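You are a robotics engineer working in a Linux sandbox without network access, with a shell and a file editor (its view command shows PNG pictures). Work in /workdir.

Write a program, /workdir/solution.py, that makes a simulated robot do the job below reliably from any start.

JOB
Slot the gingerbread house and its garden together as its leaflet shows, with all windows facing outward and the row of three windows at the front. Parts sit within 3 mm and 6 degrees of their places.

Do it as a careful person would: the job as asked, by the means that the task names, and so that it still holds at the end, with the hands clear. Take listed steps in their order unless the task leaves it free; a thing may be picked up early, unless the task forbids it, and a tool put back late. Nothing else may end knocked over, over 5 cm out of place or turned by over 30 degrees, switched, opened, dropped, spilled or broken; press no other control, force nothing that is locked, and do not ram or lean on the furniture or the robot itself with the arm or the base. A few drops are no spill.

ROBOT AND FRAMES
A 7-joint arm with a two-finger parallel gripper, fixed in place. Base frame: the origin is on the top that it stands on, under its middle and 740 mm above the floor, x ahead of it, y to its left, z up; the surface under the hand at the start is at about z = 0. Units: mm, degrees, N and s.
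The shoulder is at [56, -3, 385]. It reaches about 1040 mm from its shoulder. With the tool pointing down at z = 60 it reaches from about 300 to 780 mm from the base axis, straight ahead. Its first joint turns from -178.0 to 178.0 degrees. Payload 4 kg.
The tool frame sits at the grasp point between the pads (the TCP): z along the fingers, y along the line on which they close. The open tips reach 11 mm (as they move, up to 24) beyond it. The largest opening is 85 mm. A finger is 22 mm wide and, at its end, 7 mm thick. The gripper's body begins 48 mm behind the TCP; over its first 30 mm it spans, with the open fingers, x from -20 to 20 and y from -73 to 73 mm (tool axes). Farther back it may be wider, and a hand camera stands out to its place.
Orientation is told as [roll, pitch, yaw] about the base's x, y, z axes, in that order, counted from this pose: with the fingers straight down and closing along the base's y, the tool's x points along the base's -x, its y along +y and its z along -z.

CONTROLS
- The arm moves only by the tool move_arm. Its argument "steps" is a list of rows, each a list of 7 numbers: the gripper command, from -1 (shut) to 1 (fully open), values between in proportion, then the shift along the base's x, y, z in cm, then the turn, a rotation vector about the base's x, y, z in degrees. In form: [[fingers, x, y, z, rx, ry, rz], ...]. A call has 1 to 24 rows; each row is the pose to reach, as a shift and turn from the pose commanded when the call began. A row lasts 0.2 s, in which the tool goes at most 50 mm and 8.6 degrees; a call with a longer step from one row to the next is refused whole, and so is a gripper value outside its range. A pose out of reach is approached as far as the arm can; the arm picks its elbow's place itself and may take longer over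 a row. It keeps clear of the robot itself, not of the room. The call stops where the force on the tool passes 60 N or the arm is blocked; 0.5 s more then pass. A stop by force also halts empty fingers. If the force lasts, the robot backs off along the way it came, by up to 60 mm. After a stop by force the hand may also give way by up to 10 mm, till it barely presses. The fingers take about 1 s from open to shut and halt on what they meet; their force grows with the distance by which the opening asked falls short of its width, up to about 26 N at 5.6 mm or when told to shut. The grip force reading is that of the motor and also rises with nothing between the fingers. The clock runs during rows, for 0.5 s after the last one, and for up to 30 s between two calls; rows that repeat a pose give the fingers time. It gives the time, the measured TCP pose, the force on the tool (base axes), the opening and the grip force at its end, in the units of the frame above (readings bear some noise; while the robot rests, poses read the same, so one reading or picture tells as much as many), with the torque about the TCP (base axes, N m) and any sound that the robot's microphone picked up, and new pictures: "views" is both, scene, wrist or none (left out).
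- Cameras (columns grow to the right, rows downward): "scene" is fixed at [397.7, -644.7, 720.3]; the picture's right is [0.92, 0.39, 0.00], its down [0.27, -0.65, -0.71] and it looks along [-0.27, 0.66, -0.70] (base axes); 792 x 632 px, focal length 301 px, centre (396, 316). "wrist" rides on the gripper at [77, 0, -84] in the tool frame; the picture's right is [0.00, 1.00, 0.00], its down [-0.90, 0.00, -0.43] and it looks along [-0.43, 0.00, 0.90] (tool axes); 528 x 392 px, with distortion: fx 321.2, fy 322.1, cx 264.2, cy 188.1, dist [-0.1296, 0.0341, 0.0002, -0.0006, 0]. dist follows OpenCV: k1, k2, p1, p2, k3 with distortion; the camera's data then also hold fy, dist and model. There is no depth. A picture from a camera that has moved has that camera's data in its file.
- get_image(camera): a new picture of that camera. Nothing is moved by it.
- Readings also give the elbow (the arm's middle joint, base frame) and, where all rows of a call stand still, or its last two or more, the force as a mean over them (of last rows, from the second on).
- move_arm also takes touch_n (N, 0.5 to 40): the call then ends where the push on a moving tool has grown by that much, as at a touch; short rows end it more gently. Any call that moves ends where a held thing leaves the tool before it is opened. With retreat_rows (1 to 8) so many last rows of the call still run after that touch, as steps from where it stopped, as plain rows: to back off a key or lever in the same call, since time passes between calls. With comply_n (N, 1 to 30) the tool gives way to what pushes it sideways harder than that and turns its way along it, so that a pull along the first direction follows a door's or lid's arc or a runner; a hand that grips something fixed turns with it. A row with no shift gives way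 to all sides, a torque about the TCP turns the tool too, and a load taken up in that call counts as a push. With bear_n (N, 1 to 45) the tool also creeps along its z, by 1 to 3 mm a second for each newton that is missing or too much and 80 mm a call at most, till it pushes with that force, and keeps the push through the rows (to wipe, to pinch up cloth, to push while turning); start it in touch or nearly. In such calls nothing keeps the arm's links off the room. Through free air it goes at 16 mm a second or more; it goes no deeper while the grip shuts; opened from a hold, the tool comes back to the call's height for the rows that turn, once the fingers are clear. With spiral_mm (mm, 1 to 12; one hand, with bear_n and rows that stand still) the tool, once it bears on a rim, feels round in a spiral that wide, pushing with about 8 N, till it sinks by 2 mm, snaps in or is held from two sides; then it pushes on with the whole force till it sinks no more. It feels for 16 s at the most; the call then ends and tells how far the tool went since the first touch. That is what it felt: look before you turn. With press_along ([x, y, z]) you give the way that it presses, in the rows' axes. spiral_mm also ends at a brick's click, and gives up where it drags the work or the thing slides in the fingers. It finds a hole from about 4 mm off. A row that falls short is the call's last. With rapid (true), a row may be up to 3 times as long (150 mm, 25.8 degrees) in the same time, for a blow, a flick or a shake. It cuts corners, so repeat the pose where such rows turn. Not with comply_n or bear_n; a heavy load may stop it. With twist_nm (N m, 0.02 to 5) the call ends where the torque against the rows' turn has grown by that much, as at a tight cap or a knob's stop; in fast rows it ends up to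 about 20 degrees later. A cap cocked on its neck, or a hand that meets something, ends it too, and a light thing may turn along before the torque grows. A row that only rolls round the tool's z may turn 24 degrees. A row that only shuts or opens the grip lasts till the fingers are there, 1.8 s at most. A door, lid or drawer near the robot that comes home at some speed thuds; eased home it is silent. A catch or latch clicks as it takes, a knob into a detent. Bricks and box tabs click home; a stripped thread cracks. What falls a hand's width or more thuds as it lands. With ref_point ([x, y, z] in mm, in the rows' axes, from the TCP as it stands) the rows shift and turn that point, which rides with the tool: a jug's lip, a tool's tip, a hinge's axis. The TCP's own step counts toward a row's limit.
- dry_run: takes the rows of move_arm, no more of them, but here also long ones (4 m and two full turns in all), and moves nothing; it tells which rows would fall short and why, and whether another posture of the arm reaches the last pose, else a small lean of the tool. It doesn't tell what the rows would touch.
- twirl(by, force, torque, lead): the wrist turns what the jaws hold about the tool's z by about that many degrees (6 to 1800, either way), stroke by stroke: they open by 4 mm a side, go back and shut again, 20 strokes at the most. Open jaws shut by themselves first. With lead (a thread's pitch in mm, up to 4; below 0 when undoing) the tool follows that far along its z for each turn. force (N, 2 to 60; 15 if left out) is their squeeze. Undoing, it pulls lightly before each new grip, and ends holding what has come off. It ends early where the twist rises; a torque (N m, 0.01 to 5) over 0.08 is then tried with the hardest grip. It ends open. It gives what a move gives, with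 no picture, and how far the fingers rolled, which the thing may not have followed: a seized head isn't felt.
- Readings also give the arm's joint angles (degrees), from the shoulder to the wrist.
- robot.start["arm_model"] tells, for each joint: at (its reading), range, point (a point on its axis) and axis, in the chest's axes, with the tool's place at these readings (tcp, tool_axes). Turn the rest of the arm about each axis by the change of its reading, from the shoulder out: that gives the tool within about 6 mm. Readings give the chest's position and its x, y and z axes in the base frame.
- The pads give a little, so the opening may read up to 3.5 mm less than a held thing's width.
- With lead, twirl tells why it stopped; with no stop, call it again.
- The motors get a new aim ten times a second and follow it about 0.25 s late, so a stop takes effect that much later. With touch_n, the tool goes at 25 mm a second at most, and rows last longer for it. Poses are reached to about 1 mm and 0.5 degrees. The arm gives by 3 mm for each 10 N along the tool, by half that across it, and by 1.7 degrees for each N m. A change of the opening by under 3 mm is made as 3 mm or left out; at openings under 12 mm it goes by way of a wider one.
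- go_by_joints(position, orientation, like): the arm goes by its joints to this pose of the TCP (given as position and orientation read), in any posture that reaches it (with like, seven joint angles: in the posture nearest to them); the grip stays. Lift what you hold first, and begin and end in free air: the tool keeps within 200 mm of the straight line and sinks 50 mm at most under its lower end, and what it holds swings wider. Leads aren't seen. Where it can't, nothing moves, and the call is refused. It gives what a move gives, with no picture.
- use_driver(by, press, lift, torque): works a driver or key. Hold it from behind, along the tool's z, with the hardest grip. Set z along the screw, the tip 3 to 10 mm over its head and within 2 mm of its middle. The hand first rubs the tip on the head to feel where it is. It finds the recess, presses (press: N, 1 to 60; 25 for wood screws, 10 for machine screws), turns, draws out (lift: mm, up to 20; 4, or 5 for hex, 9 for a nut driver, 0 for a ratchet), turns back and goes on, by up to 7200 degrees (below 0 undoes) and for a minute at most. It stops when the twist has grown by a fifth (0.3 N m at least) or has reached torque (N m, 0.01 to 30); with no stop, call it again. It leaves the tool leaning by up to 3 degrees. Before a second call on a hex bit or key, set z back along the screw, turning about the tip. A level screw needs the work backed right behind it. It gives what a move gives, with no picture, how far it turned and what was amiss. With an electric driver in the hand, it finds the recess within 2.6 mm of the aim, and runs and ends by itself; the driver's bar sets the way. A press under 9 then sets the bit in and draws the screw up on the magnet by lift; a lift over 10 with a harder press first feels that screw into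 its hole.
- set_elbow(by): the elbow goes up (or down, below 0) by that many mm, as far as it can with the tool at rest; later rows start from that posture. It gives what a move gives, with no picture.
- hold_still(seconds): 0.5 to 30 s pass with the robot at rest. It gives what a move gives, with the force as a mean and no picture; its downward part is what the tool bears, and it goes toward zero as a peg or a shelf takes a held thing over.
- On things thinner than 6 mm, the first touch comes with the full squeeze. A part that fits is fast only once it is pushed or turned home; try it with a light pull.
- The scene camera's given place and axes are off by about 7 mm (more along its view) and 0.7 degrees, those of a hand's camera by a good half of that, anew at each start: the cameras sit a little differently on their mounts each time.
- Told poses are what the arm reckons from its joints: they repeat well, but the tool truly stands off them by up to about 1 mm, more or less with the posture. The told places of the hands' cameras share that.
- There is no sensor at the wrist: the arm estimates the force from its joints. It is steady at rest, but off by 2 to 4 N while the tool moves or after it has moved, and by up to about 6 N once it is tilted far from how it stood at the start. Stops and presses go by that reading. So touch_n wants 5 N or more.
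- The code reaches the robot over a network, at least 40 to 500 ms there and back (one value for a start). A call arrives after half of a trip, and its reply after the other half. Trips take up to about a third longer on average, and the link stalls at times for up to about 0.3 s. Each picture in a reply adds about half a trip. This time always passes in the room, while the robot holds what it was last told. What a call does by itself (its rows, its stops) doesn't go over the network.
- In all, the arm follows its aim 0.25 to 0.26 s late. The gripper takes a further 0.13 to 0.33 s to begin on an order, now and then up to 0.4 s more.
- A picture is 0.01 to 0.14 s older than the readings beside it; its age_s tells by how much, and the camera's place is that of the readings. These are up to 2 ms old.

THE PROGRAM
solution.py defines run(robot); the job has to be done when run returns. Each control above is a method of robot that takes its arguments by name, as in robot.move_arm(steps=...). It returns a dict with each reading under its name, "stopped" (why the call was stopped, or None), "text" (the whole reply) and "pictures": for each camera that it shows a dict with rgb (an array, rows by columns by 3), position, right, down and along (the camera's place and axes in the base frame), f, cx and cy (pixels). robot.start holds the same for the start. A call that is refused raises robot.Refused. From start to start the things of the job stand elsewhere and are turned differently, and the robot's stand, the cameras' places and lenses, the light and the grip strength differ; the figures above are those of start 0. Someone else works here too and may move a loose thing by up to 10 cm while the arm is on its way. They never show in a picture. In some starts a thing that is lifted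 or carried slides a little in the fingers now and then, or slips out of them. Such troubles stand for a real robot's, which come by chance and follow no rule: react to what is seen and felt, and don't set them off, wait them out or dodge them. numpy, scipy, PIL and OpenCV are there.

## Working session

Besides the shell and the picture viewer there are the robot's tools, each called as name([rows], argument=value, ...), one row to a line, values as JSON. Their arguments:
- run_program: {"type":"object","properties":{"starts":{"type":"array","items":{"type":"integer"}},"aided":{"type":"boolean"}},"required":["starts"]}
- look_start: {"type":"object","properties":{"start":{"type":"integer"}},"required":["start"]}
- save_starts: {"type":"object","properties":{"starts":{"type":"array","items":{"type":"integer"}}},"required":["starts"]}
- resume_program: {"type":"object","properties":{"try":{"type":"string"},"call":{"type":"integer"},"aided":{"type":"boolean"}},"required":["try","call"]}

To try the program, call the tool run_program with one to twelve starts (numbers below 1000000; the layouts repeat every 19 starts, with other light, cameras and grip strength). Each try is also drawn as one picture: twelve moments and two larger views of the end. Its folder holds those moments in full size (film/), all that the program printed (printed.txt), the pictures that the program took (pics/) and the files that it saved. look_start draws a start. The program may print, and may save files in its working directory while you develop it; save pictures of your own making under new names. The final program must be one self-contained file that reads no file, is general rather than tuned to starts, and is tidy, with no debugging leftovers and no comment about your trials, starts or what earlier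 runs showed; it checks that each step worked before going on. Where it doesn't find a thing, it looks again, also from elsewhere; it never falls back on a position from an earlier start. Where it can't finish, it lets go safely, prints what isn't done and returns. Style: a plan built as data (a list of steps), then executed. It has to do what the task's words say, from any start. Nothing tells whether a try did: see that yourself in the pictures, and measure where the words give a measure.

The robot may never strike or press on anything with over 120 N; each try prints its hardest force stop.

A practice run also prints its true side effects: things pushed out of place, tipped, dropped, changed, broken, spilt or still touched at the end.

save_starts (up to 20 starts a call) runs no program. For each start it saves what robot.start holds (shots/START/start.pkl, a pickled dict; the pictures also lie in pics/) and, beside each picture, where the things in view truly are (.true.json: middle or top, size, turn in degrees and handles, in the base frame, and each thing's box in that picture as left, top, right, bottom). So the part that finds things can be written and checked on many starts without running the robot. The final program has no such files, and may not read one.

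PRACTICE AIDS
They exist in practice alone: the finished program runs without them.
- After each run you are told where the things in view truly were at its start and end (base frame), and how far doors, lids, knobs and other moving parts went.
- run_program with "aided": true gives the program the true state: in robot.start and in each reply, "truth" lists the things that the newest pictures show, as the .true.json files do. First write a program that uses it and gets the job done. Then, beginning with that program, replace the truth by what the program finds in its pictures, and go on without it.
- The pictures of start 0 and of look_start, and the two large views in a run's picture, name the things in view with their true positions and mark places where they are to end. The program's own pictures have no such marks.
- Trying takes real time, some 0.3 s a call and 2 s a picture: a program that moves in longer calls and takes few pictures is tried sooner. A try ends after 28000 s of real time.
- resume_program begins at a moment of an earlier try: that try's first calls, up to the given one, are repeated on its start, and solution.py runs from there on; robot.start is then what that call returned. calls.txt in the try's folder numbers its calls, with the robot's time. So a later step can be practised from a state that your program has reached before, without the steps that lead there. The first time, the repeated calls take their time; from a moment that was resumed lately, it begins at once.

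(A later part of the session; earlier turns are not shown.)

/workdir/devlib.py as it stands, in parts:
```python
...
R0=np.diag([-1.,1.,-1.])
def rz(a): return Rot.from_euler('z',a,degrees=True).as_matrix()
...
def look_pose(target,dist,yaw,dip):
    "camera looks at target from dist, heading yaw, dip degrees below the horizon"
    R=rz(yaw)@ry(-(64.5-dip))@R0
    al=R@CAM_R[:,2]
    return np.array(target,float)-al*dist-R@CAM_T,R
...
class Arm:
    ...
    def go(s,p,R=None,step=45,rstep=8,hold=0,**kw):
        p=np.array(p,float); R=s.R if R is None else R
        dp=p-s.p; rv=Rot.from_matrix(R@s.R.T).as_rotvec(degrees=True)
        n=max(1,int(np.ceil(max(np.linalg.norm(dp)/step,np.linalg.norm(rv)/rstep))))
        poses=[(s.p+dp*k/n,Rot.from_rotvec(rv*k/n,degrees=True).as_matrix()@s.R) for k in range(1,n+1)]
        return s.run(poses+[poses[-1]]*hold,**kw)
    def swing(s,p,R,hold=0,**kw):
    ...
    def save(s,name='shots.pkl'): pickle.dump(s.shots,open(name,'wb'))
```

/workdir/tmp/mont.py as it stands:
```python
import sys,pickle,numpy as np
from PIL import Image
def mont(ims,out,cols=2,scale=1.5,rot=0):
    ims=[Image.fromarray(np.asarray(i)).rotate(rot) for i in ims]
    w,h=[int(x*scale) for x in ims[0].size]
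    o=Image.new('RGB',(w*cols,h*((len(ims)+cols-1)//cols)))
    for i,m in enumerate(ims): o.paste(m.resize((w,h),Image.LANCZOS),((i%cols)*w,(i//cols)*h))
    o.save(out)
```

View /workdir/tmp/m1.png

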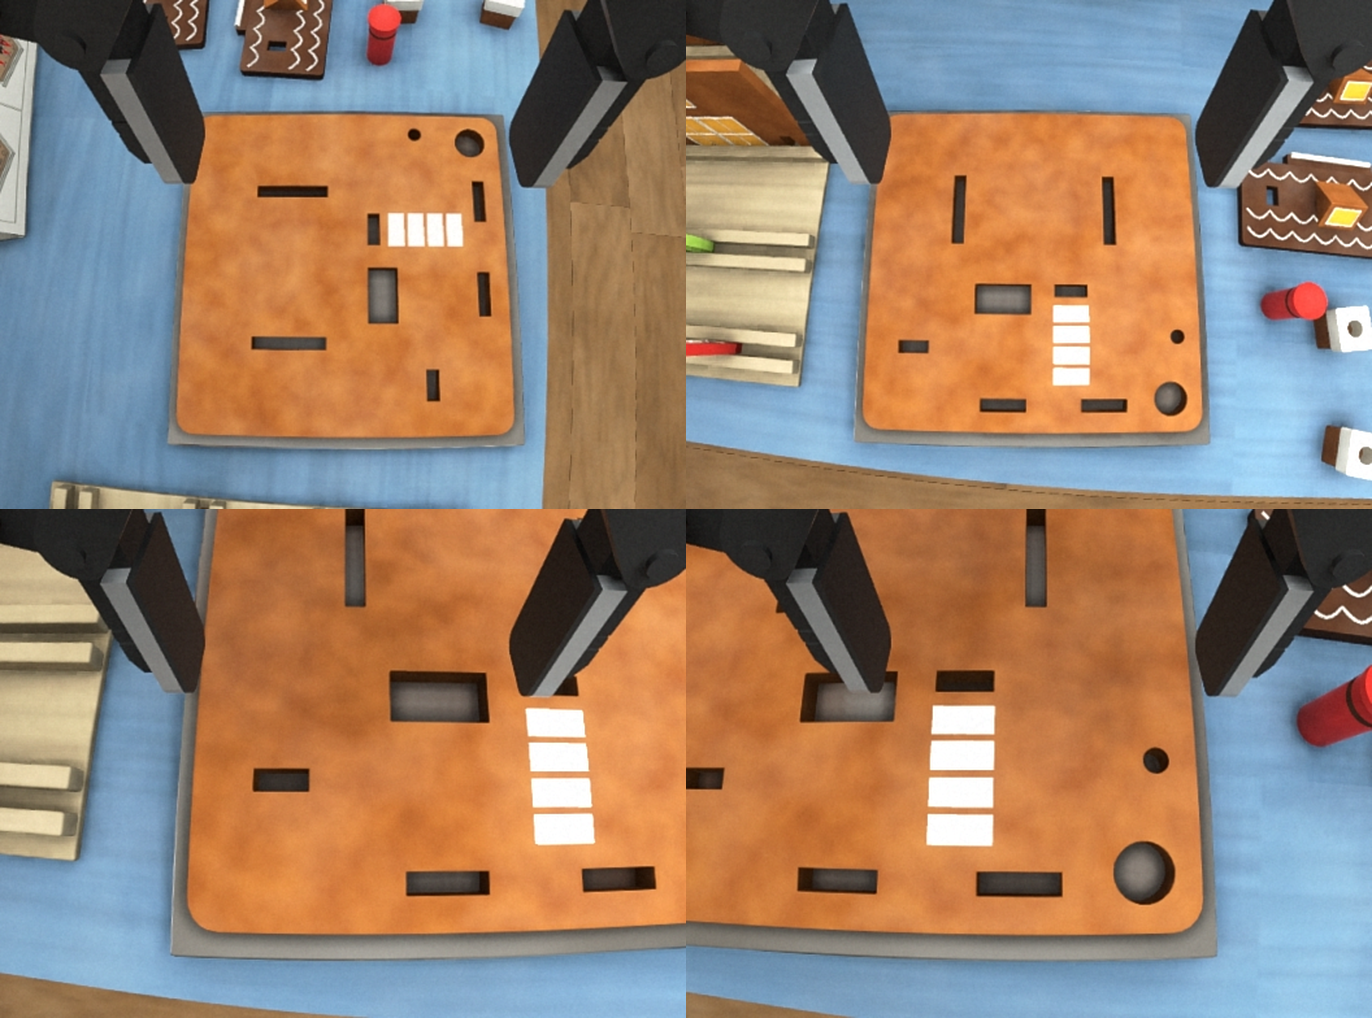

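View /workdir/tmp/m2.png

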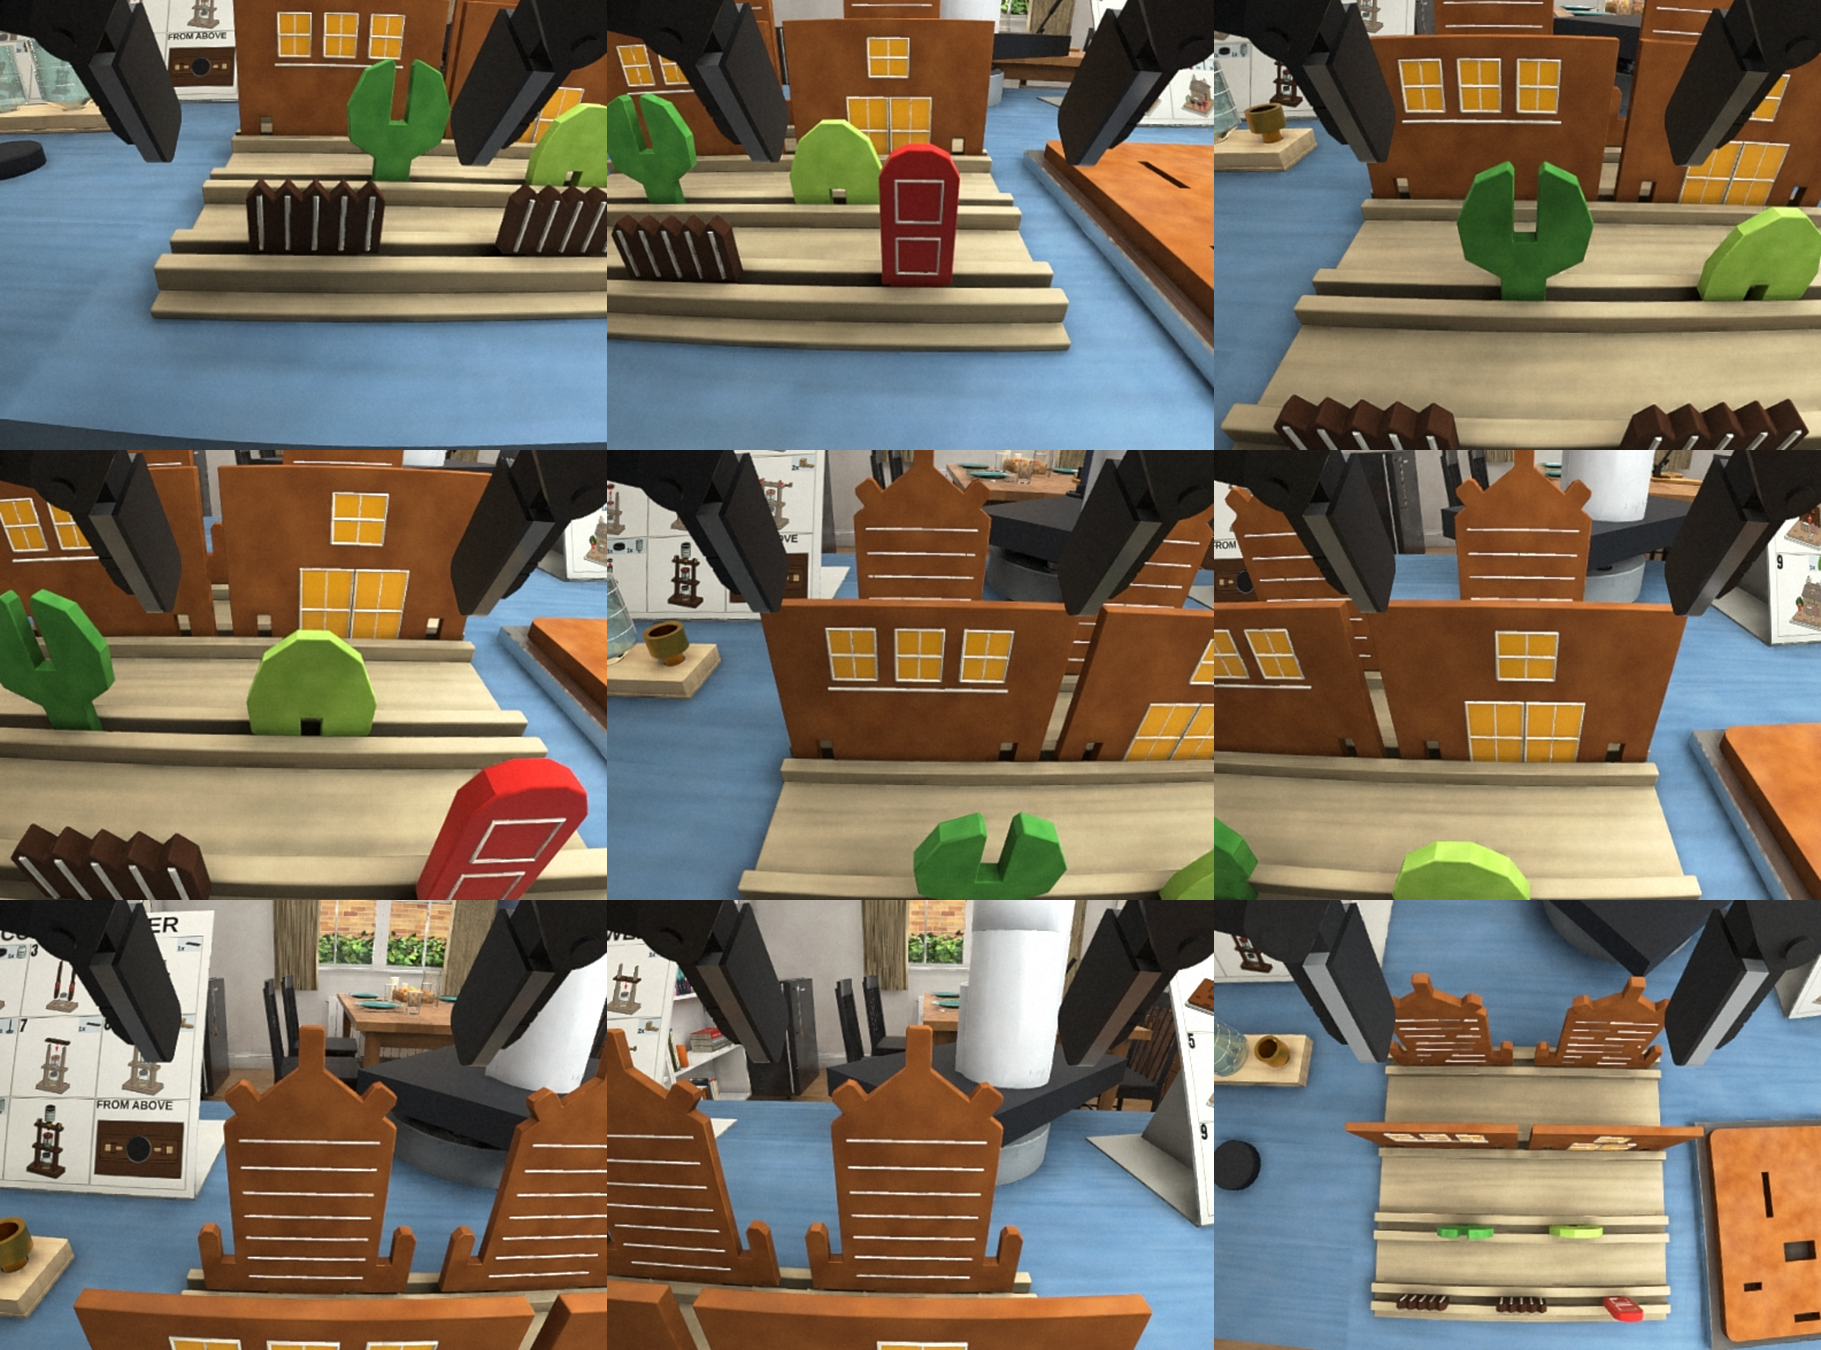

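View /workdir/tmp/m3.png

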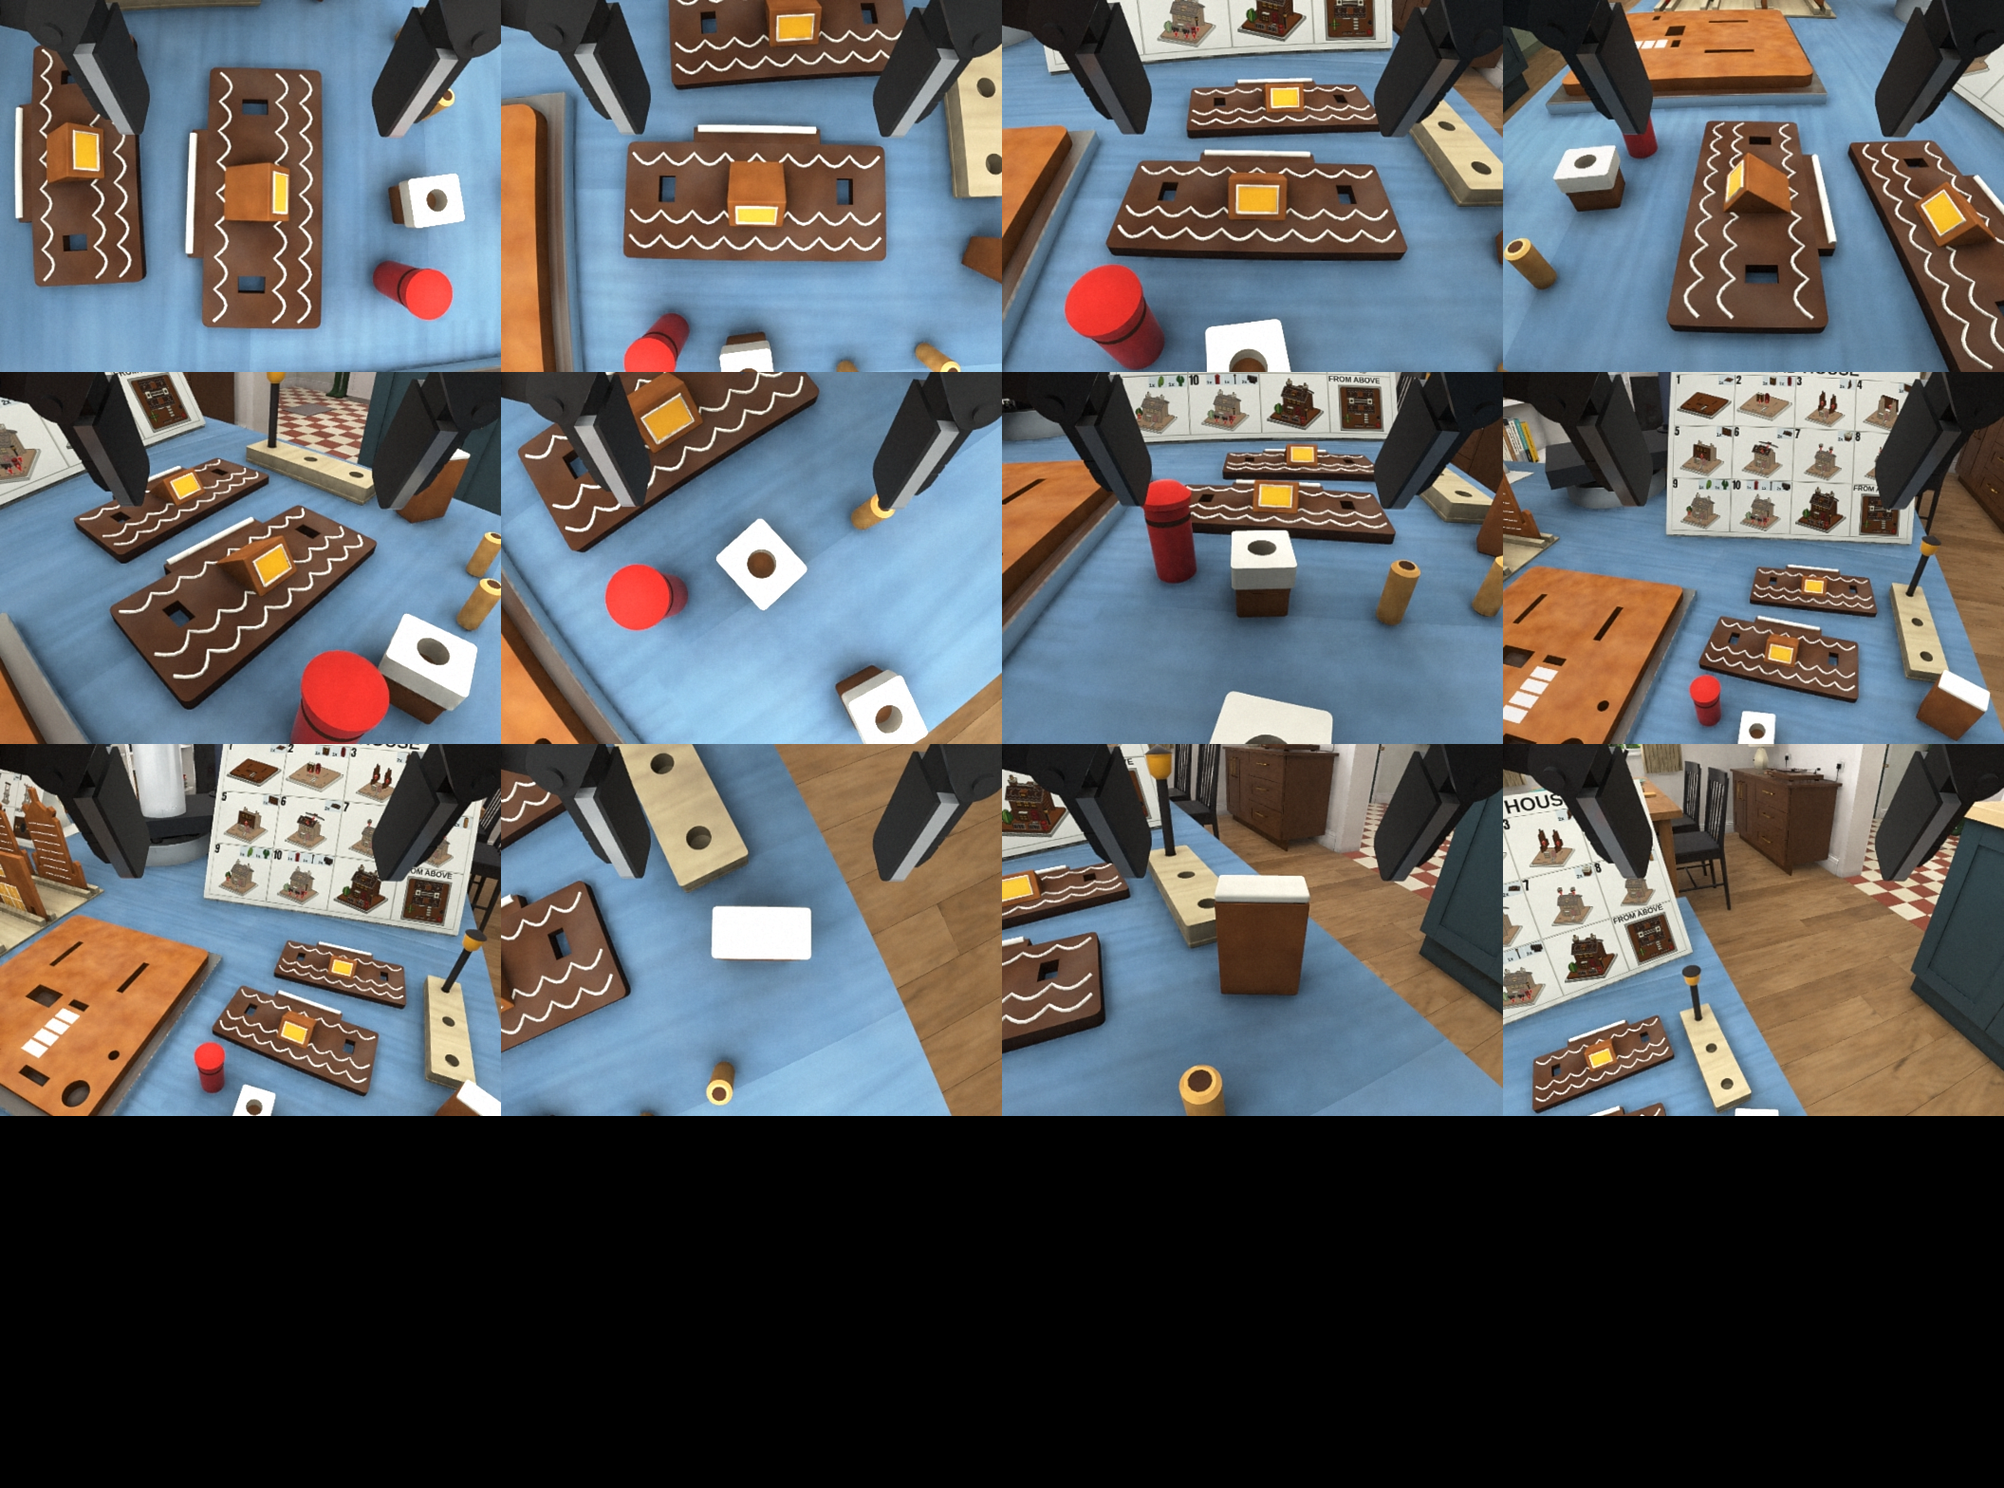

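```bash
cd /workdir; cat > vis0.py <<'E'
import numpy as np,cv2,pickle
from scipy.spatial.transform import Rotation as Rot
from PIL import Image,ImageDraw
from devlib import *
class Cam:
    def __init__(s,pic,corr=np.zeros(6)):
        s.pic=pic;s.rgb=pic['rgb'];s.f=np.array([pic['f'],pic.get('fy',pic['f'])]);s.c=np.array([pic['cx'],pic['cy']]);s.d=np.array(pic.get('dist',np.zeros(5)))
        M=np.array([pic['right'],pic['down'],pic['along']]).T
        u,_,v=np.linalg.svd(M);s.R0=u@v;s.p0=np.array(pic['position'],float);s.set(corr)
    def set(s,corr):
        s.p=s.p0+s.R0@corr[:3];s.R=s.R0@Rot.from_rotvec(corr[3:6],degrees=True).as_matrix()
    def proj(s,P):
        q=(np.asarray(P,float)-s.p)@s.R;x=q[...,0]/q[...,2];y=q[...,1]/q[...,2];r=x*x+y*y
        k1,k2,p1,p2,k3=s.d;k=1+r*(k1+r*(k2+r*k3))
        return np.stack([x*k+2*p1*x*y+p2*(r+2*x*x),y*k+p1*(r+2*y*y)+2*p2*x*y],-1)*s.f+s.c
def rect(cam,o,ex,ey,xr,yr,sc):
    xs=np.arange(xr[0],xr[1],1/sc);ys=np.arange(yr[1],yr[0],-1/sc)
    P=np.array(o,float)+xs[None,:,None]*np.array(ex)+ys[:,None,None]*np.array(ey)
    uv=cam.proj(P).astype('f4')
    return cv2.remap(cam.rgb,uv[...,0],uv[...,1],cv2.INTER_CUBIC)
def grid(img,xr,yr,sc,st=10,polys=()):
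    im=Image.fromarray(img);d=ImageDraw.Draw(im,'RGBA')
    for x in range(int(np.ceil(xr[0]/st))*st,int(xr[1])+1,st):
        d.line([((x-xr[0])*sc,0),((x-xr[0])*sc,im.size[1])],fill=(0,255,255,70));d.text(((x-xr[0])*sc+2,0),str(x),fill=(255,255,0,255))
    for y in range(int(np.ceil(yr[0]/st))*st,int(yr[1])+1,st):
        d.line([(0,(yr[1]-y)*sc),(im.size[0],(yr[1]-y)*sc)],fill=(0,255,255,70));d.text((0,(yr[1]-y)*sc-10),str(y),fill=(255,255,0,255))
    for p in polys:
        for x,y in p:
            u,v=(x-xr[0])*sc,(yr[1]-y)*sc;d.ellipse([u-1.5,v-1.5,u+1.5,v+1.5],fill=(255,0,255,255))
    return np.asarray(im)
def load(run): return pickle.load(open(f'runs/{run}/shots.pkl','rb'))
E
python3 -c "
from vis0 import *
S=load('005_start1');RB=rz(49)
c=Cam(S[1]['pictures']['wrist'])
im=rect(c,[454,-160,24],RB[:,0],RB[:,1],(-135,135),(-135,135),4)
Image.fromarray(grid(im,(-135,135),(-135,135),4)).save('tmp/a.png')
g=im.astype(float)
m=((g[...,0]<130)&(g[...,0]-g[...,2]<70)).astype('u1')
n,l,st,ce=cv2.connectedComponentsWithStats(m)
for s in st[1:]:
  if 500<s[4]<30000: print(s[0]/4-135,(s[0]+s[2])/4-135,135-(s[1]+s[3])/4,135-s[1]/4)
m=(g[...,2]>220).astype('u1')
n,l,st,ce=cv2.connectedComponentsWithStats(m)
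for s in st[1:]:
  if 500<s[4]<30000: print('w',s[0]/4-135,(s[0]+s[2])/4-135,135-(s[1]+s[3])/4,135-s[1]/4)
"
```

```text
122.0 135.0 -110.75 120.0
-55.5 -47.25 16.5 67.75
55.25 63.75 15.75 67.0
129.0 133.75 37.75 51.75
-37.5 1.75 -34.75 -14.0
19.0 41.75 -22.5 -14.25
101.75 110.5 -55.5 -47.0
-91.0 -70.5 -62.25 -54.0
88.25 110.5 -105.25 -83.0
-32.75 -1.75 -101.75 -93.5
37.0 68.0 -102.0 -93.75
-123.5 117.25 -135.0 -124.5
w 129.25 135.0 -17.75 1.75
w 129.75 135.0 -33.25 -18.25
w 18.0 42.75 -40.25 -28.75
w 18.0 43.0 -54.5 -43.25
w 129.5 135.0 -69.5 -52.5
w 18.0 42.75 -69.5 -57.75
w 17.75 42.25 -83.5 -72.25
w 114.75 135.0 -135.0 -92.0
```

View /workdir/tmp/a.png

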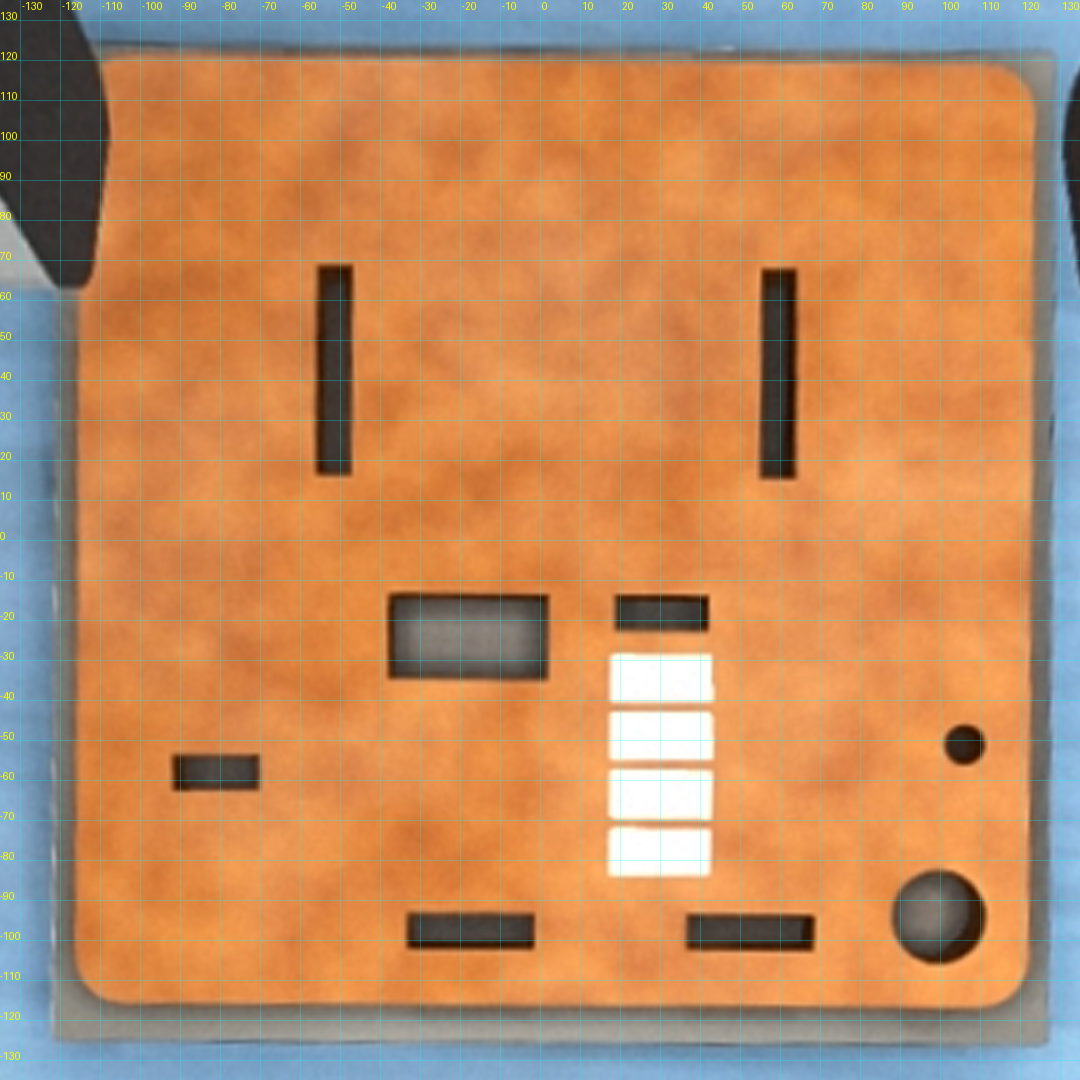

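```bash
cd /workdir; cat > tmp/ba.py <<'E'
import sys;sys.path.insert(0,'.')
from vis0 import *
from scipy.optimize import least_squares
from scipy.ndimage import map_coordinates
S=load('005_start1')[:12]
cams=[Cam(s['pictures']['wrist']) for s in S]
G=np.array([[-56,40,9,52],[56,40,9,52],[-22,-27,40,22],[27,-21,24,9],[-85,-61,22,9],[-21,-101,32,9],[49,-101,32,9],[103,-54,10,10],[96,-97,23,23],[0,0,240,240]],float)
def pts(G):
    P=[];N=[];I=[]
    for i,(x,y,w,h) in enumerate(G):
        if i in(7,8):
            for a in np.arange(0,360,15):
                n=np.array([np.cos(np.radians(a)),np.sin(np.radians(a))]);P.append([x,y]+n*w/2);N.append(n);I.append(i)
        else:
            for n,t,a,b,k in (((1,0),(0,1),w,h,GN[i][3]),((-1,0),(0,1),w,h,GN[i][3]),((0,1),(1,0),h,w,GN[i][2]),((0,-1),(1,0),h,w,GN[i][2])):
                m=2 if i<9 else 20
                for s in np.linspace(-k/2+m,k/2-m,int(k/(2 if i<9 else 8))):
                    P.append(np.array([x,y])+np.array(n)*a/2+np.array(t)*s);N.append(np.array(n)*(1 if i<9 else -1));I.append(i)
    return np.c_[P,np.zeros(len(P))],np.c_[N,np.zeros(len(P))],np.array(I)
GN=G.copy()
def unpack(x): return x[:6],x[6:10],x[10:50].reshape(10,4),x[50:].reshape(-1,6)
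x=np.r_[np.zeros(6),454,-160,24,49,G.ravel(),np.zeros(72)]
def projall(x,eps=0):
    he,b,G,pv=unpack(x);P,N,I=pts(G);W=(P+eps*N)@rz(b[3]).T+b[:3];out=[]
    for c,v in zip(cams,pv): c.set(he+v);out.append(c.proj(W))
    return np.array(out)
for rng in (14,8,4,3,3):
    U=projall(x);Nn=projall(x,.1)-U
    he,b,G,pv=unpack(x);P,N,I=pts(G);T=np.cross(N,[0,0,1]);Tn=[]
    for c,u in zip(cams,U):
        t=c.proj((P+.1*T)@rz(b[3]).T+b[:3])-u;Tn.append(np.c_[t[:,1],-t[:,0]])
    Tn=np.array(Tn);Tn/=np.linalg.norm(Tn,axis=-1,keepdims=True);Tn*=np.sign((Tn*Nn).sum(-1,keepdims=True))
    ts=np.arange(-rng,rng+.01,.25);Q=[];OK=[]
    for c,u,n in zip(cams,U,Tn):
        g=c.rgb[...,0].astype(float) if 1 else 0
        q=u[:,None]+ts[None,:,None]*n[:,None]
        pr=map_coordinates(g,[q[...,1],q[...,0]],order=3,mode='nearest');from scipy.ndimage import gaussian_filter1d
        d=gaussian_filter1d(pr,2.5,axis=1,order=1)*4;k=d[:,1:-1].argmax(1)+1;r=np.arange(len(k))
        a,bb,cc=d[r,k-1],d[r,k],d[r,k+1];off=.5*(a-cc)/(a-2*bb+cc-1e-9)
        Q.append(u+(ts[k]+.25*off)[:,None]*n);OK.append((bb>20)&(abs(off)<1)&(u[:,0]>5)&(u[:,0]<523)&(u[:,1]>5)&(u[:,1]<387)&((u[:,1]<240)|(abs(u[:,0]-264)<100)))
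    Q=np.array(Q);OK=np.array(OK)
    def res(x):
        he,b,G,pv=unpack(x)
        r=((projall(x)-Q)*Tn).sum(-1)[OK]
        return np.r_[r,(pv/[.5,.5,.5,.08,.08,.08]).ravel()*.6,G[9,:2]*10,(G[0,1]-G[1,1])*30,(G[7:9,2]-G[7:9,3]),(G-GN).ravel()*(.01 if rng<5 else 30),pv.ravel()*(0 if rng<5 else 30)]
    o=least_squares(res,x,loss='soft_l1',f_scale=.5,max_nfev=12);x=o.x;print(rng,OK.sum(),np.median(abs(o.fun[:OK.sum()])))
he,b,G,pv=unpack(x);np.set_printoptions(precision=2,suppress=True);print(he,b);print(G);print(pv)
np.save('tmp/he5.npy',he)
E
time python3 tmp/ba.py
```

```text
14 3624 0.45520187133677326
8 3844 0.14854821715526245
4 3838 0.07618117854090248
3 3833 0.07637056184351465
3 3833 0.07579121515256278
[ 4.51  0.79  4.17 -0.01 -0.18 -0.6 ] [ 452.45 -158.57   28.02   49.16]
[[-54.07  39.04   8.79  51.21]
 [ 54.1   39.04   8.79  51.22]
 [-20.97 -25.51  39.21  21.05]
 [ 26.05 -19.46  23.09   8.92]
 [-82.08 -59.05  21.13   8.85]
 [-20.   -97.13  31.18   8.83]
 [ 48.12 -97.11  31.23   8.86]
 [100.12 -51.04   9.98   9.99]
 [ 94.09 -93.08  23.03  23.04]
 [  0.     0.   232.01 230.03]]
[[ 0.14  0.24 -0.18  0.01  0.    0.  ]
 [-0.02  0.2  -0.09  0.05  0.    0.01]
 [ 0.3  -0.01 -0.27  0.01  0.04  0.03]
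 [ 0.11  0.01 -0.15 -0.01  0.06  0.04]
 [ 0.08  0.03  0.02  0.   -0.01 -0.03]
 [-0.47  0.05 -0.04 -0.   -0.04 -0.01]
 [ 0.04  0.01  0.24 -0.01 -0.09  0.  ]
 [-0.02  0.14  0.12 -0.01  0.01 -0.03]
 [-0.08 -0.12 -0.04  0.02 -0.01 -0.01]
 [-0.02 -0.12  0.17 -0.    0.   -0.  ]
 [-0.16 -0.31  0.12 -0.01  0.01 -0.  ]
 [-0.02 -0.13  0.08 -0.05  0.    0.  ]]
real	0m21.914s
user	0m28.159s
sys	0m0.201s
```

```bash
cd /workdir
sed -i 's/^S=load.*/S=load("005_start1");S=S[:12]+[S[i] for i in (13,26,27,31,32,17)]/; s/np.zeros(72)/np.zeros(6*len(S))/; s/x=np.r_\[np.zeros(6),454,-160,24,49/x=np.r_[4.5,0,0,0,-.18,-.6,452.45,-158.57,24,49.16/; s/^G=np.array.*/G=np.array([[-54,39,9,51],[54,39,9,51],[-21,-25.5,39,21],[26,-19.5,23,9],[-82,-59,21,9],[-20,-97,31,9],[48,-97,31,9],[100,-51,10,10],[94,-93,23,23],[0,0,232,230]],float)/; s/(14,8,4,3,3)/(5,4,3,2,2)/' tmp/ba.py; python3 tmp/ba.py | head -7;  python3 -c "
from vis0 import *
S=load('005_start1');R=rz(47);he=np.load('tmp/he5.npy')
def f(i,o,xr,yr,sc,st=10):
    c=Cam(S[i]['pictures']['wrist'],he);return grid(rect(c,np.array([*o,0])-4*R[:,1],R[:,0],[0,0,1],xr,yr,sc),xr,yr,sc,st)
a=f(19,(146,-215),(-75,75),(10,190),6)
b=f(16,(106,-395),(-80,80),(10,120),4.5);c=f(17,(216,-279),(-80,80),(10,120),4.5)
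o=Image.new('RGB',(900+720,1080));o.paste(Image.fromarray(a),(0,0));o.paste(Image.fromarray(b),(900,0));o.paste(Image.fromarray(c),(900,520));o.save('tmp/a.png')
"
```

```text
5 3767 0.1200825979252038
4 4657 0.08153914227032467
3 4648 0.08089128599279113
2 4646 0.08105957006171674
2 4646 0.08102430388130916
[ 4.55  0.14  8.41  0.02 -0.15 -0.61] [ 452.43 -158.5    23.88   49.17]
[[-54.04  39.     8.77  51.17]
```

View /workdir/tmp/a.png

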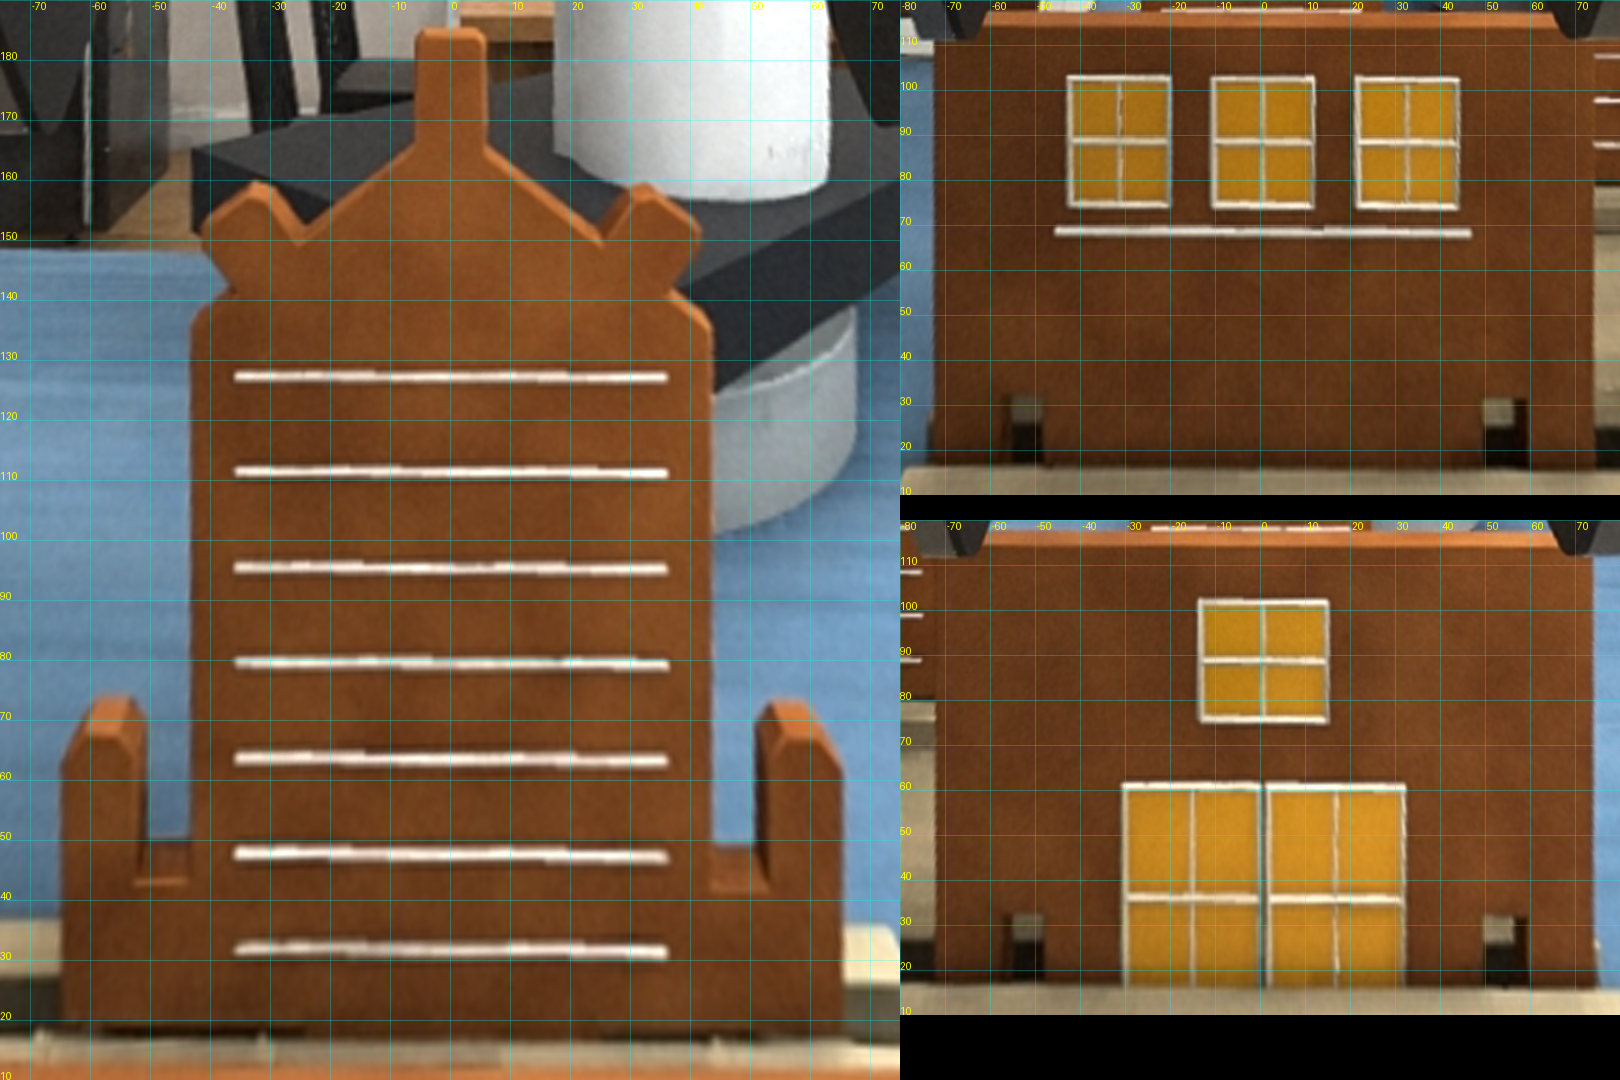

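```bash
cd /workdir; cat > tmp/ex3.py <<'E'
def run(robot):
    a=Arm(robot)
    a.go(a.p+[0,0,70])
    B=np.array([452.45,-158.5,23.5]); RB=rz(49.17)
    def over(p,R,z=300,g=None):
        a.go([a.p[0],a.p[1],max(a.p[2],z)],quiet=True)
        a.swing([p[0],p[1],max(p[2],z)],R,quiet=True,g=g)
    def look(t,d,yaw,dip):
        p,R=look_pose(t,d,yaw,dip); a.swing(p,R,views='wrist',hold=2,quiet=True)
    def grip(g):
        r=a.go(a.p,g=g,quiet=True,hold=0); r=a.go(a.p,hold=2,quiet=True); print('grip',g,r['width'],r['grasp_force'],r['wrist_force'],r['time_s'])
    spot=B+RB@[20,40,0]
    for name,xy,h,gz,d in (('door',(350,-377),68,66,125),('rail',(281,-450),38,42,125),('trunk',(189,-438),76,62,125),('crown',(264,-357),58,56,125),('gable',(146,-215),179,168,190),('wall',(216,-279),109,108,180)):
        print(name,len(a.shots))
        R=rz(47)@R0;p=np.array([*xy,gz]);over(p,R,g=-.3);a.go(p,views='wrist',hold=2);grip(-1)
        a.go(p+[0,0,40],step=10,views='both',hold=2)
        R2=rz(139.17)@R0;q=spot+[0,0,gz-5]
        over(q,R2,z=360);a.go(q+[0,0,8],views='both',hold=2)
        r=a.go(q-[0,0,4],step=2,touch_n=6);print(r['text'])
        q=a.p.copy()
        grip(-.3);a.go(q+[0,0,h-gz+60],step=15,quiet=True)
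        t=spot+[0,0,min(h/2,45)]
        p1,R1=look_pose(t,d+60,229,25);over(p1,R1,z=280,g=1)
        look(t,d,229,22);look(spot+[0,0,12],130,200,25)
        over(q,R2,z=280,g=-.3);a.go(q,quiet=True);grip(-1);over(p,R,z=360);a.go(p+[0,0,25],quiet=True);a.go(p-[0,0,3],step=3,touch_n=8);grip(-.3)
    a.save()
E
cat devlib.py tmp/ex3.py > solution.py
```

```text
(no output)
```

run_program(starts=[1])

```text
start 1: the program ran to its end; ended at 322 s after 169 calls; force stops 0; side effects: none; picture: runs/006_start1/film.png
truly, at the start (base frame, mm): gingerbread base middle [454.0, -160.0, 12.0], turned 49.0 degrees; gingerbread gable middle [39.0, -328.0, 95.0], turned 47.0 degrees; gingerbread gable middle [146.0, -215.0, 95.0], turned 47.0 degrees; gingerbread front wall middle [106.0, -395.0, 60.0], turned 47.0 degrees; gingerbread back wall middle [216.0, -279.0, 60.0], turned 47.0 degrees; gingerbread roof middle [573.0, 61.0, 14.0], turned 45.0 degrees; chimney stack middle [641.0, -13.0, 15.0], turned 53.0 degrees; wafer chimney pot middle [691.0, 23.0, 15.0], turned -28.0 degrees; biscuit railing middle [212.0, -523.0, 24.0], turned 47.0 degrees; gingerbread roof middle [507.0, 157.0, 14.0], turned 50.0 degrees; chimney stack middle [709.0, -71.0, 15.0], turned -143.0 degrees; wafer chimney pot middle [722.0, 66.0, 15.0], turned 48.0 degrees; biscuit railing middle [281.0, -450.0, 24.0], turned 47.0 degrees; iced biscuit door middle [350.0, -377.0, 39.0], turned 47.0 degrees; gingerbread bay window middle [714.0, 140.0, 28.0], turned -160.0 degrees; tree trunk biscuit middle [189.0, -438.0, 43.0], turned 47.0 degrees
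truly, at the end (base frame, mm): gingerbread base middle [454.0, -160.0, 12.0], turned 49.0 degrees; gingerbread gable middle [38.0, -328.0, 95.0], turned 47.0 degrees; gingerbread gable middle [499.0, -44.0, 27.0], turned 139.0 degrees; gingerbread front wall middle [106.0, -395.0, 60.0], turned 47.0 degrees; gingerbread back wall middle [395.0, -162.0, 28.0], turned 139.0 degrees; gingerbread roof middle [573.0, 61.0, 14.0], turned 45.0 degrees; chimney stack middle [641.0, -13.0, 15.0], turned 53.0 degrees; wafer chimney pot middle [691.0, 23.0, 15.0], turned -28.0 degrees; biscuit railing middle [212.0, -522.0, 24.0], turned 47.0 degrees; gingerbread roof middle [507.0, 157.0, 14.0], turned 50.0 degrees; chimney stack middle [709.0, -71.0, 15.0], turned -143.0 degrees; wafer chimney pot middle [722.0, 66.0, 15.0], turned 48.0 degrees; biscuit railing middle [281.0, -451.0, 24.0], turned 47.0 degrees; iced biscuit door middle [350.0, -376.0, 39.0], turned 47.0 degrees; gingerbread bay window middle [714.0, 140.0, 28.0], turned -160.0 degrees; tree trunk biscuit middle [189.0, -438.0, 43.0], turned 47.0 degrees
237.9
position: [435.6, -117.8, 187.1]
orientation: [-0.1, 0.1, 139.2]
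wrist_force: [-1.2, 0.3, -1.0]
moment: [-0.13, -0.08, 0.18]
width: 6.0
grasp_force: 33.1
joint angles: [-42.9, 35.2, -36.0, 113.4, 30.9, 41.1, -52.8]
elbow: [231.0, -167.9, 730.9]
joints allow a turn about the tool's z of: [220.0, -270.0]
chest position: [0.1, -0.1, 384.8]
chest axes: [[1.0, 0.0, 0.0], [0.0, 1.0, 0.0], [0.0, 0.0, 1.0]]
stopped in row 6: the force on the tool changed by as much as was asked; the commanded pose now lies on the row's line, as far along as the tool got
grip -0.3 30.0 0.0 [-1.1, -0.2, -1.9] 240.5
grip -1 0.0 26.5 [0.0, 0.9, -0.6] 259.4
at [ 146. -215.  165.] [ 0.  0. 47.] -> [145.2, -215.0, 165.0] [0.1, 0.1, 47.0] [-73.2, 21.1, -5.8, 143.9, 8.4, 15.3, -73.4] [-0.6, 1.5, 0.3] 0.0
grip -0.3 30.0 0.0 [-0.8, 1.6, 0.3] 270.4
wall 25
at [ 216. -279.  108.] [ 0.  0. 47.] -> [215.3, -278.4, 107.6] [0.1, 0.1, 47.0] [-64.7, 36.6, -5.0, 130.7, 13.6, 13.3, -85.6] [0.0, 2.3, -1.2] 30.0
grip -1 6.8 33.7 [0.6, 0.8, 1.5] 278.0
at [ 216. -279.  148.] [ 0.  0. 47.] -> [214.6, -278.8, 148.0] [0.1, 0.1, 47.0] [-69.2, 30.2, -10.7, 129.3, 14.9, 21.7, -87.1] [-1.0, 1.4, -0.5] 6.8
at [ 435.3 -117.2  134.5] [  0.    0.  139.2] -> [434.0, -117.0, 134.2] [-0.1, 0.1, 139.1] [-36.7, 40.0, -27.3, 116.0, 34.0, 31.7, -55.5] [0.0, -0.1, -2.3] 6.8
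STOP stopped in row 6: the force on the tool changed by as much as was asked; the commanded pose now lies on the row's line, as far along as the tool got []
at [ 435.7 -117.1  126.1] [-1.00e-01  1.00e-01  1.39e+02] -> [435.7, -117.1, 126.1] [-0.1, 0.1, 139.0] [-35.9, 41.0, -26.2, 116.0, 34.6, 30.5, -56.1] [-0.1, 0.5, 1.8] 6.8
time_s: 288.8
position: [435.7, -117.1, 126.1]
orientation: [-0.1, 0.1, 139.0]
wrist_force: [-0.1, 0.5, 1.8]
moment: [-0.22, 0.07, 0.07]
width: 6.8
grasp_force: 33.7
joint angles: [-35.9, 41.0, -26.2, 116.0, 34.6, 30.5, -56.1]
elbow: [278.0, -165.0, 704.1]
joints allow a turn about the tool's z of: [220.0, -270.0]
chest position: [0.1, -0.1, 384.8]
chest axes: [[1.0, 0.0, 0.0], [0.0, 1.0, 0.0], [0.0, 0.0, 1.0]]
stopped in row 6: the force on the tool changed by as much as was asked; the commanded pose now lies on the row's line, as far along as the tool got
grip -0.3 30.0 0.1 [0.3, 0.7, -0.2] 291.1
grip -1 0.0 25.3 [0.2, 2.2, -1.3] 310.5
at [ 216. -279.  105.] [ 0.  0. 47.] -> [214.8, -278.6, 104.5] [0.0, -0.2, 47.1] [-64.8, 37.1, -4.6, 130.8, 11.9, 12.5, -83.4] [-0.8, 0.5, -0.6] 0.0
grip -0.3 30.0 0.0 [-0.8, 0.7, -0.3] 322.1
```

```bash
cd /workdir; grep -E "^(grip|door|rail|trunk|crown|gable|wall|STOP)" runs/006_start1/printed.txt | cut -c1-70 | grep -v "grip -0.3"; grep -A1 STOP runs/006_start1/printed.txt | grep ^at | cut -c1-130;  python3 -c "
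import sys;sys.path.insert(0,'tmp')
from mont import *
S=pickle.load(open('runs/006_start1/shots.pkl','rb'))
I=[s['pictures']['wrist']['rgb'] if s['pictures'] else np.zeros((392,528,3),'u1') for s in S];print(len(I))
mont([I[5*k+j] for k in range(6) for j in (2,3,4)],'tmp/m1.png',6,.62,180)
"
```

```text
door 0
grip -1 6.8 33.4 [-0.5, 0.8, 0.4] 10.3
STOP stopped in row 6: the force on the tool changed by as much as was
grip -1 6.8 33.6 [-0.9, 0.8, 0.0] 43.4
rail 5
grip -1 6.8 33.4 [0.5, 0.7, -0.6] 67.0
STOP stopped in row 6: the force on the tool changed by as much as was
grip -1 6.8 33.6 [0.2, -0.1, -0.1] 98.7
trunk 10
grip -1 7.5 33.8 [0.4, -0.1, -0.7] 118.5
STOP stopped in row 6: the force on the tool changed by as much as was
grip -1 7.5 33.3 [0.9, 0.7, -1.3] 153.2
crown 15
grip -1 7.5 33.8 [1.6, 1.4, -0.7] 174.2
STOP stopped in row 6: the force on the tool changed by as much as was
grip -1 7.5 34.1 [0.8, 0.0, -1.8] 206.8
gable 20
grip -1 6.0 33.2 [0.2, 1.3, -1.1] 227.7
STOP stopped in row 6: the force on the tool changed by as much as was
grip -1 0.0 26.5 [0.0, 0.9, -0.6] 259.4
wall 25
grip -1 6.8 33.7 [0.6, 0.8, 1.5] 278.0
STOP stopped in row 6: the force on the tool changed by as much as was
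grip -1 0.0 25.3 [0.2, 2.2, -1.3] 310.5
at [ 435.3 -117.5   84.6] [-1.000e-01 -1.000e-01  1.393e+02] -> [435.3, -117.5, 84.6] [-0.1, -0.1, 139.3] [-31.4, 45.7, -19.6, 116
at [ 434.8 -116.7   60.4] [1.00e-01 0.00e+00 1.39e+02] -> [434.8, -116.7, 60.4] [0.1, 0.0, 139.0] [-29.5, 48.8, -17.2, 116.7, 40.0
at [ 435.8 -116.9   81.1] [1.00e-01 0.00e+00 1.39e+02] -> [435.8, -116.9, 81.1] [0.1, 0.0, 139.0] [-32.1, 46.5, -20.9, 116.6, 39.6
at [ 435.4 -117.4   73.8] [0.000e+00 1.000e-01 1.393e+02] -> [435.4, -117.4, 73.8] [0.0, 0.1, 139.3] [-32.2, 47.6, -20.9, 116.7, 4
at [ 435.6 -117.8  187.1] [-1.000e-01  1.000e-01  1.392e+02] -> [435.6, -117.8, 187.1] [-0.1, 0.1, 139.2] [-42.9, 35.2, -36.0, 113
at [ 435.7 -117.1  126.1] [-1.00e-01  1.00e-01  1.39e+02] -> [435.7, -117.1, 126.1] [-0.1, 0.1, 139.0] [-35.9, 41.0, -26.2, 116.0,
30
```

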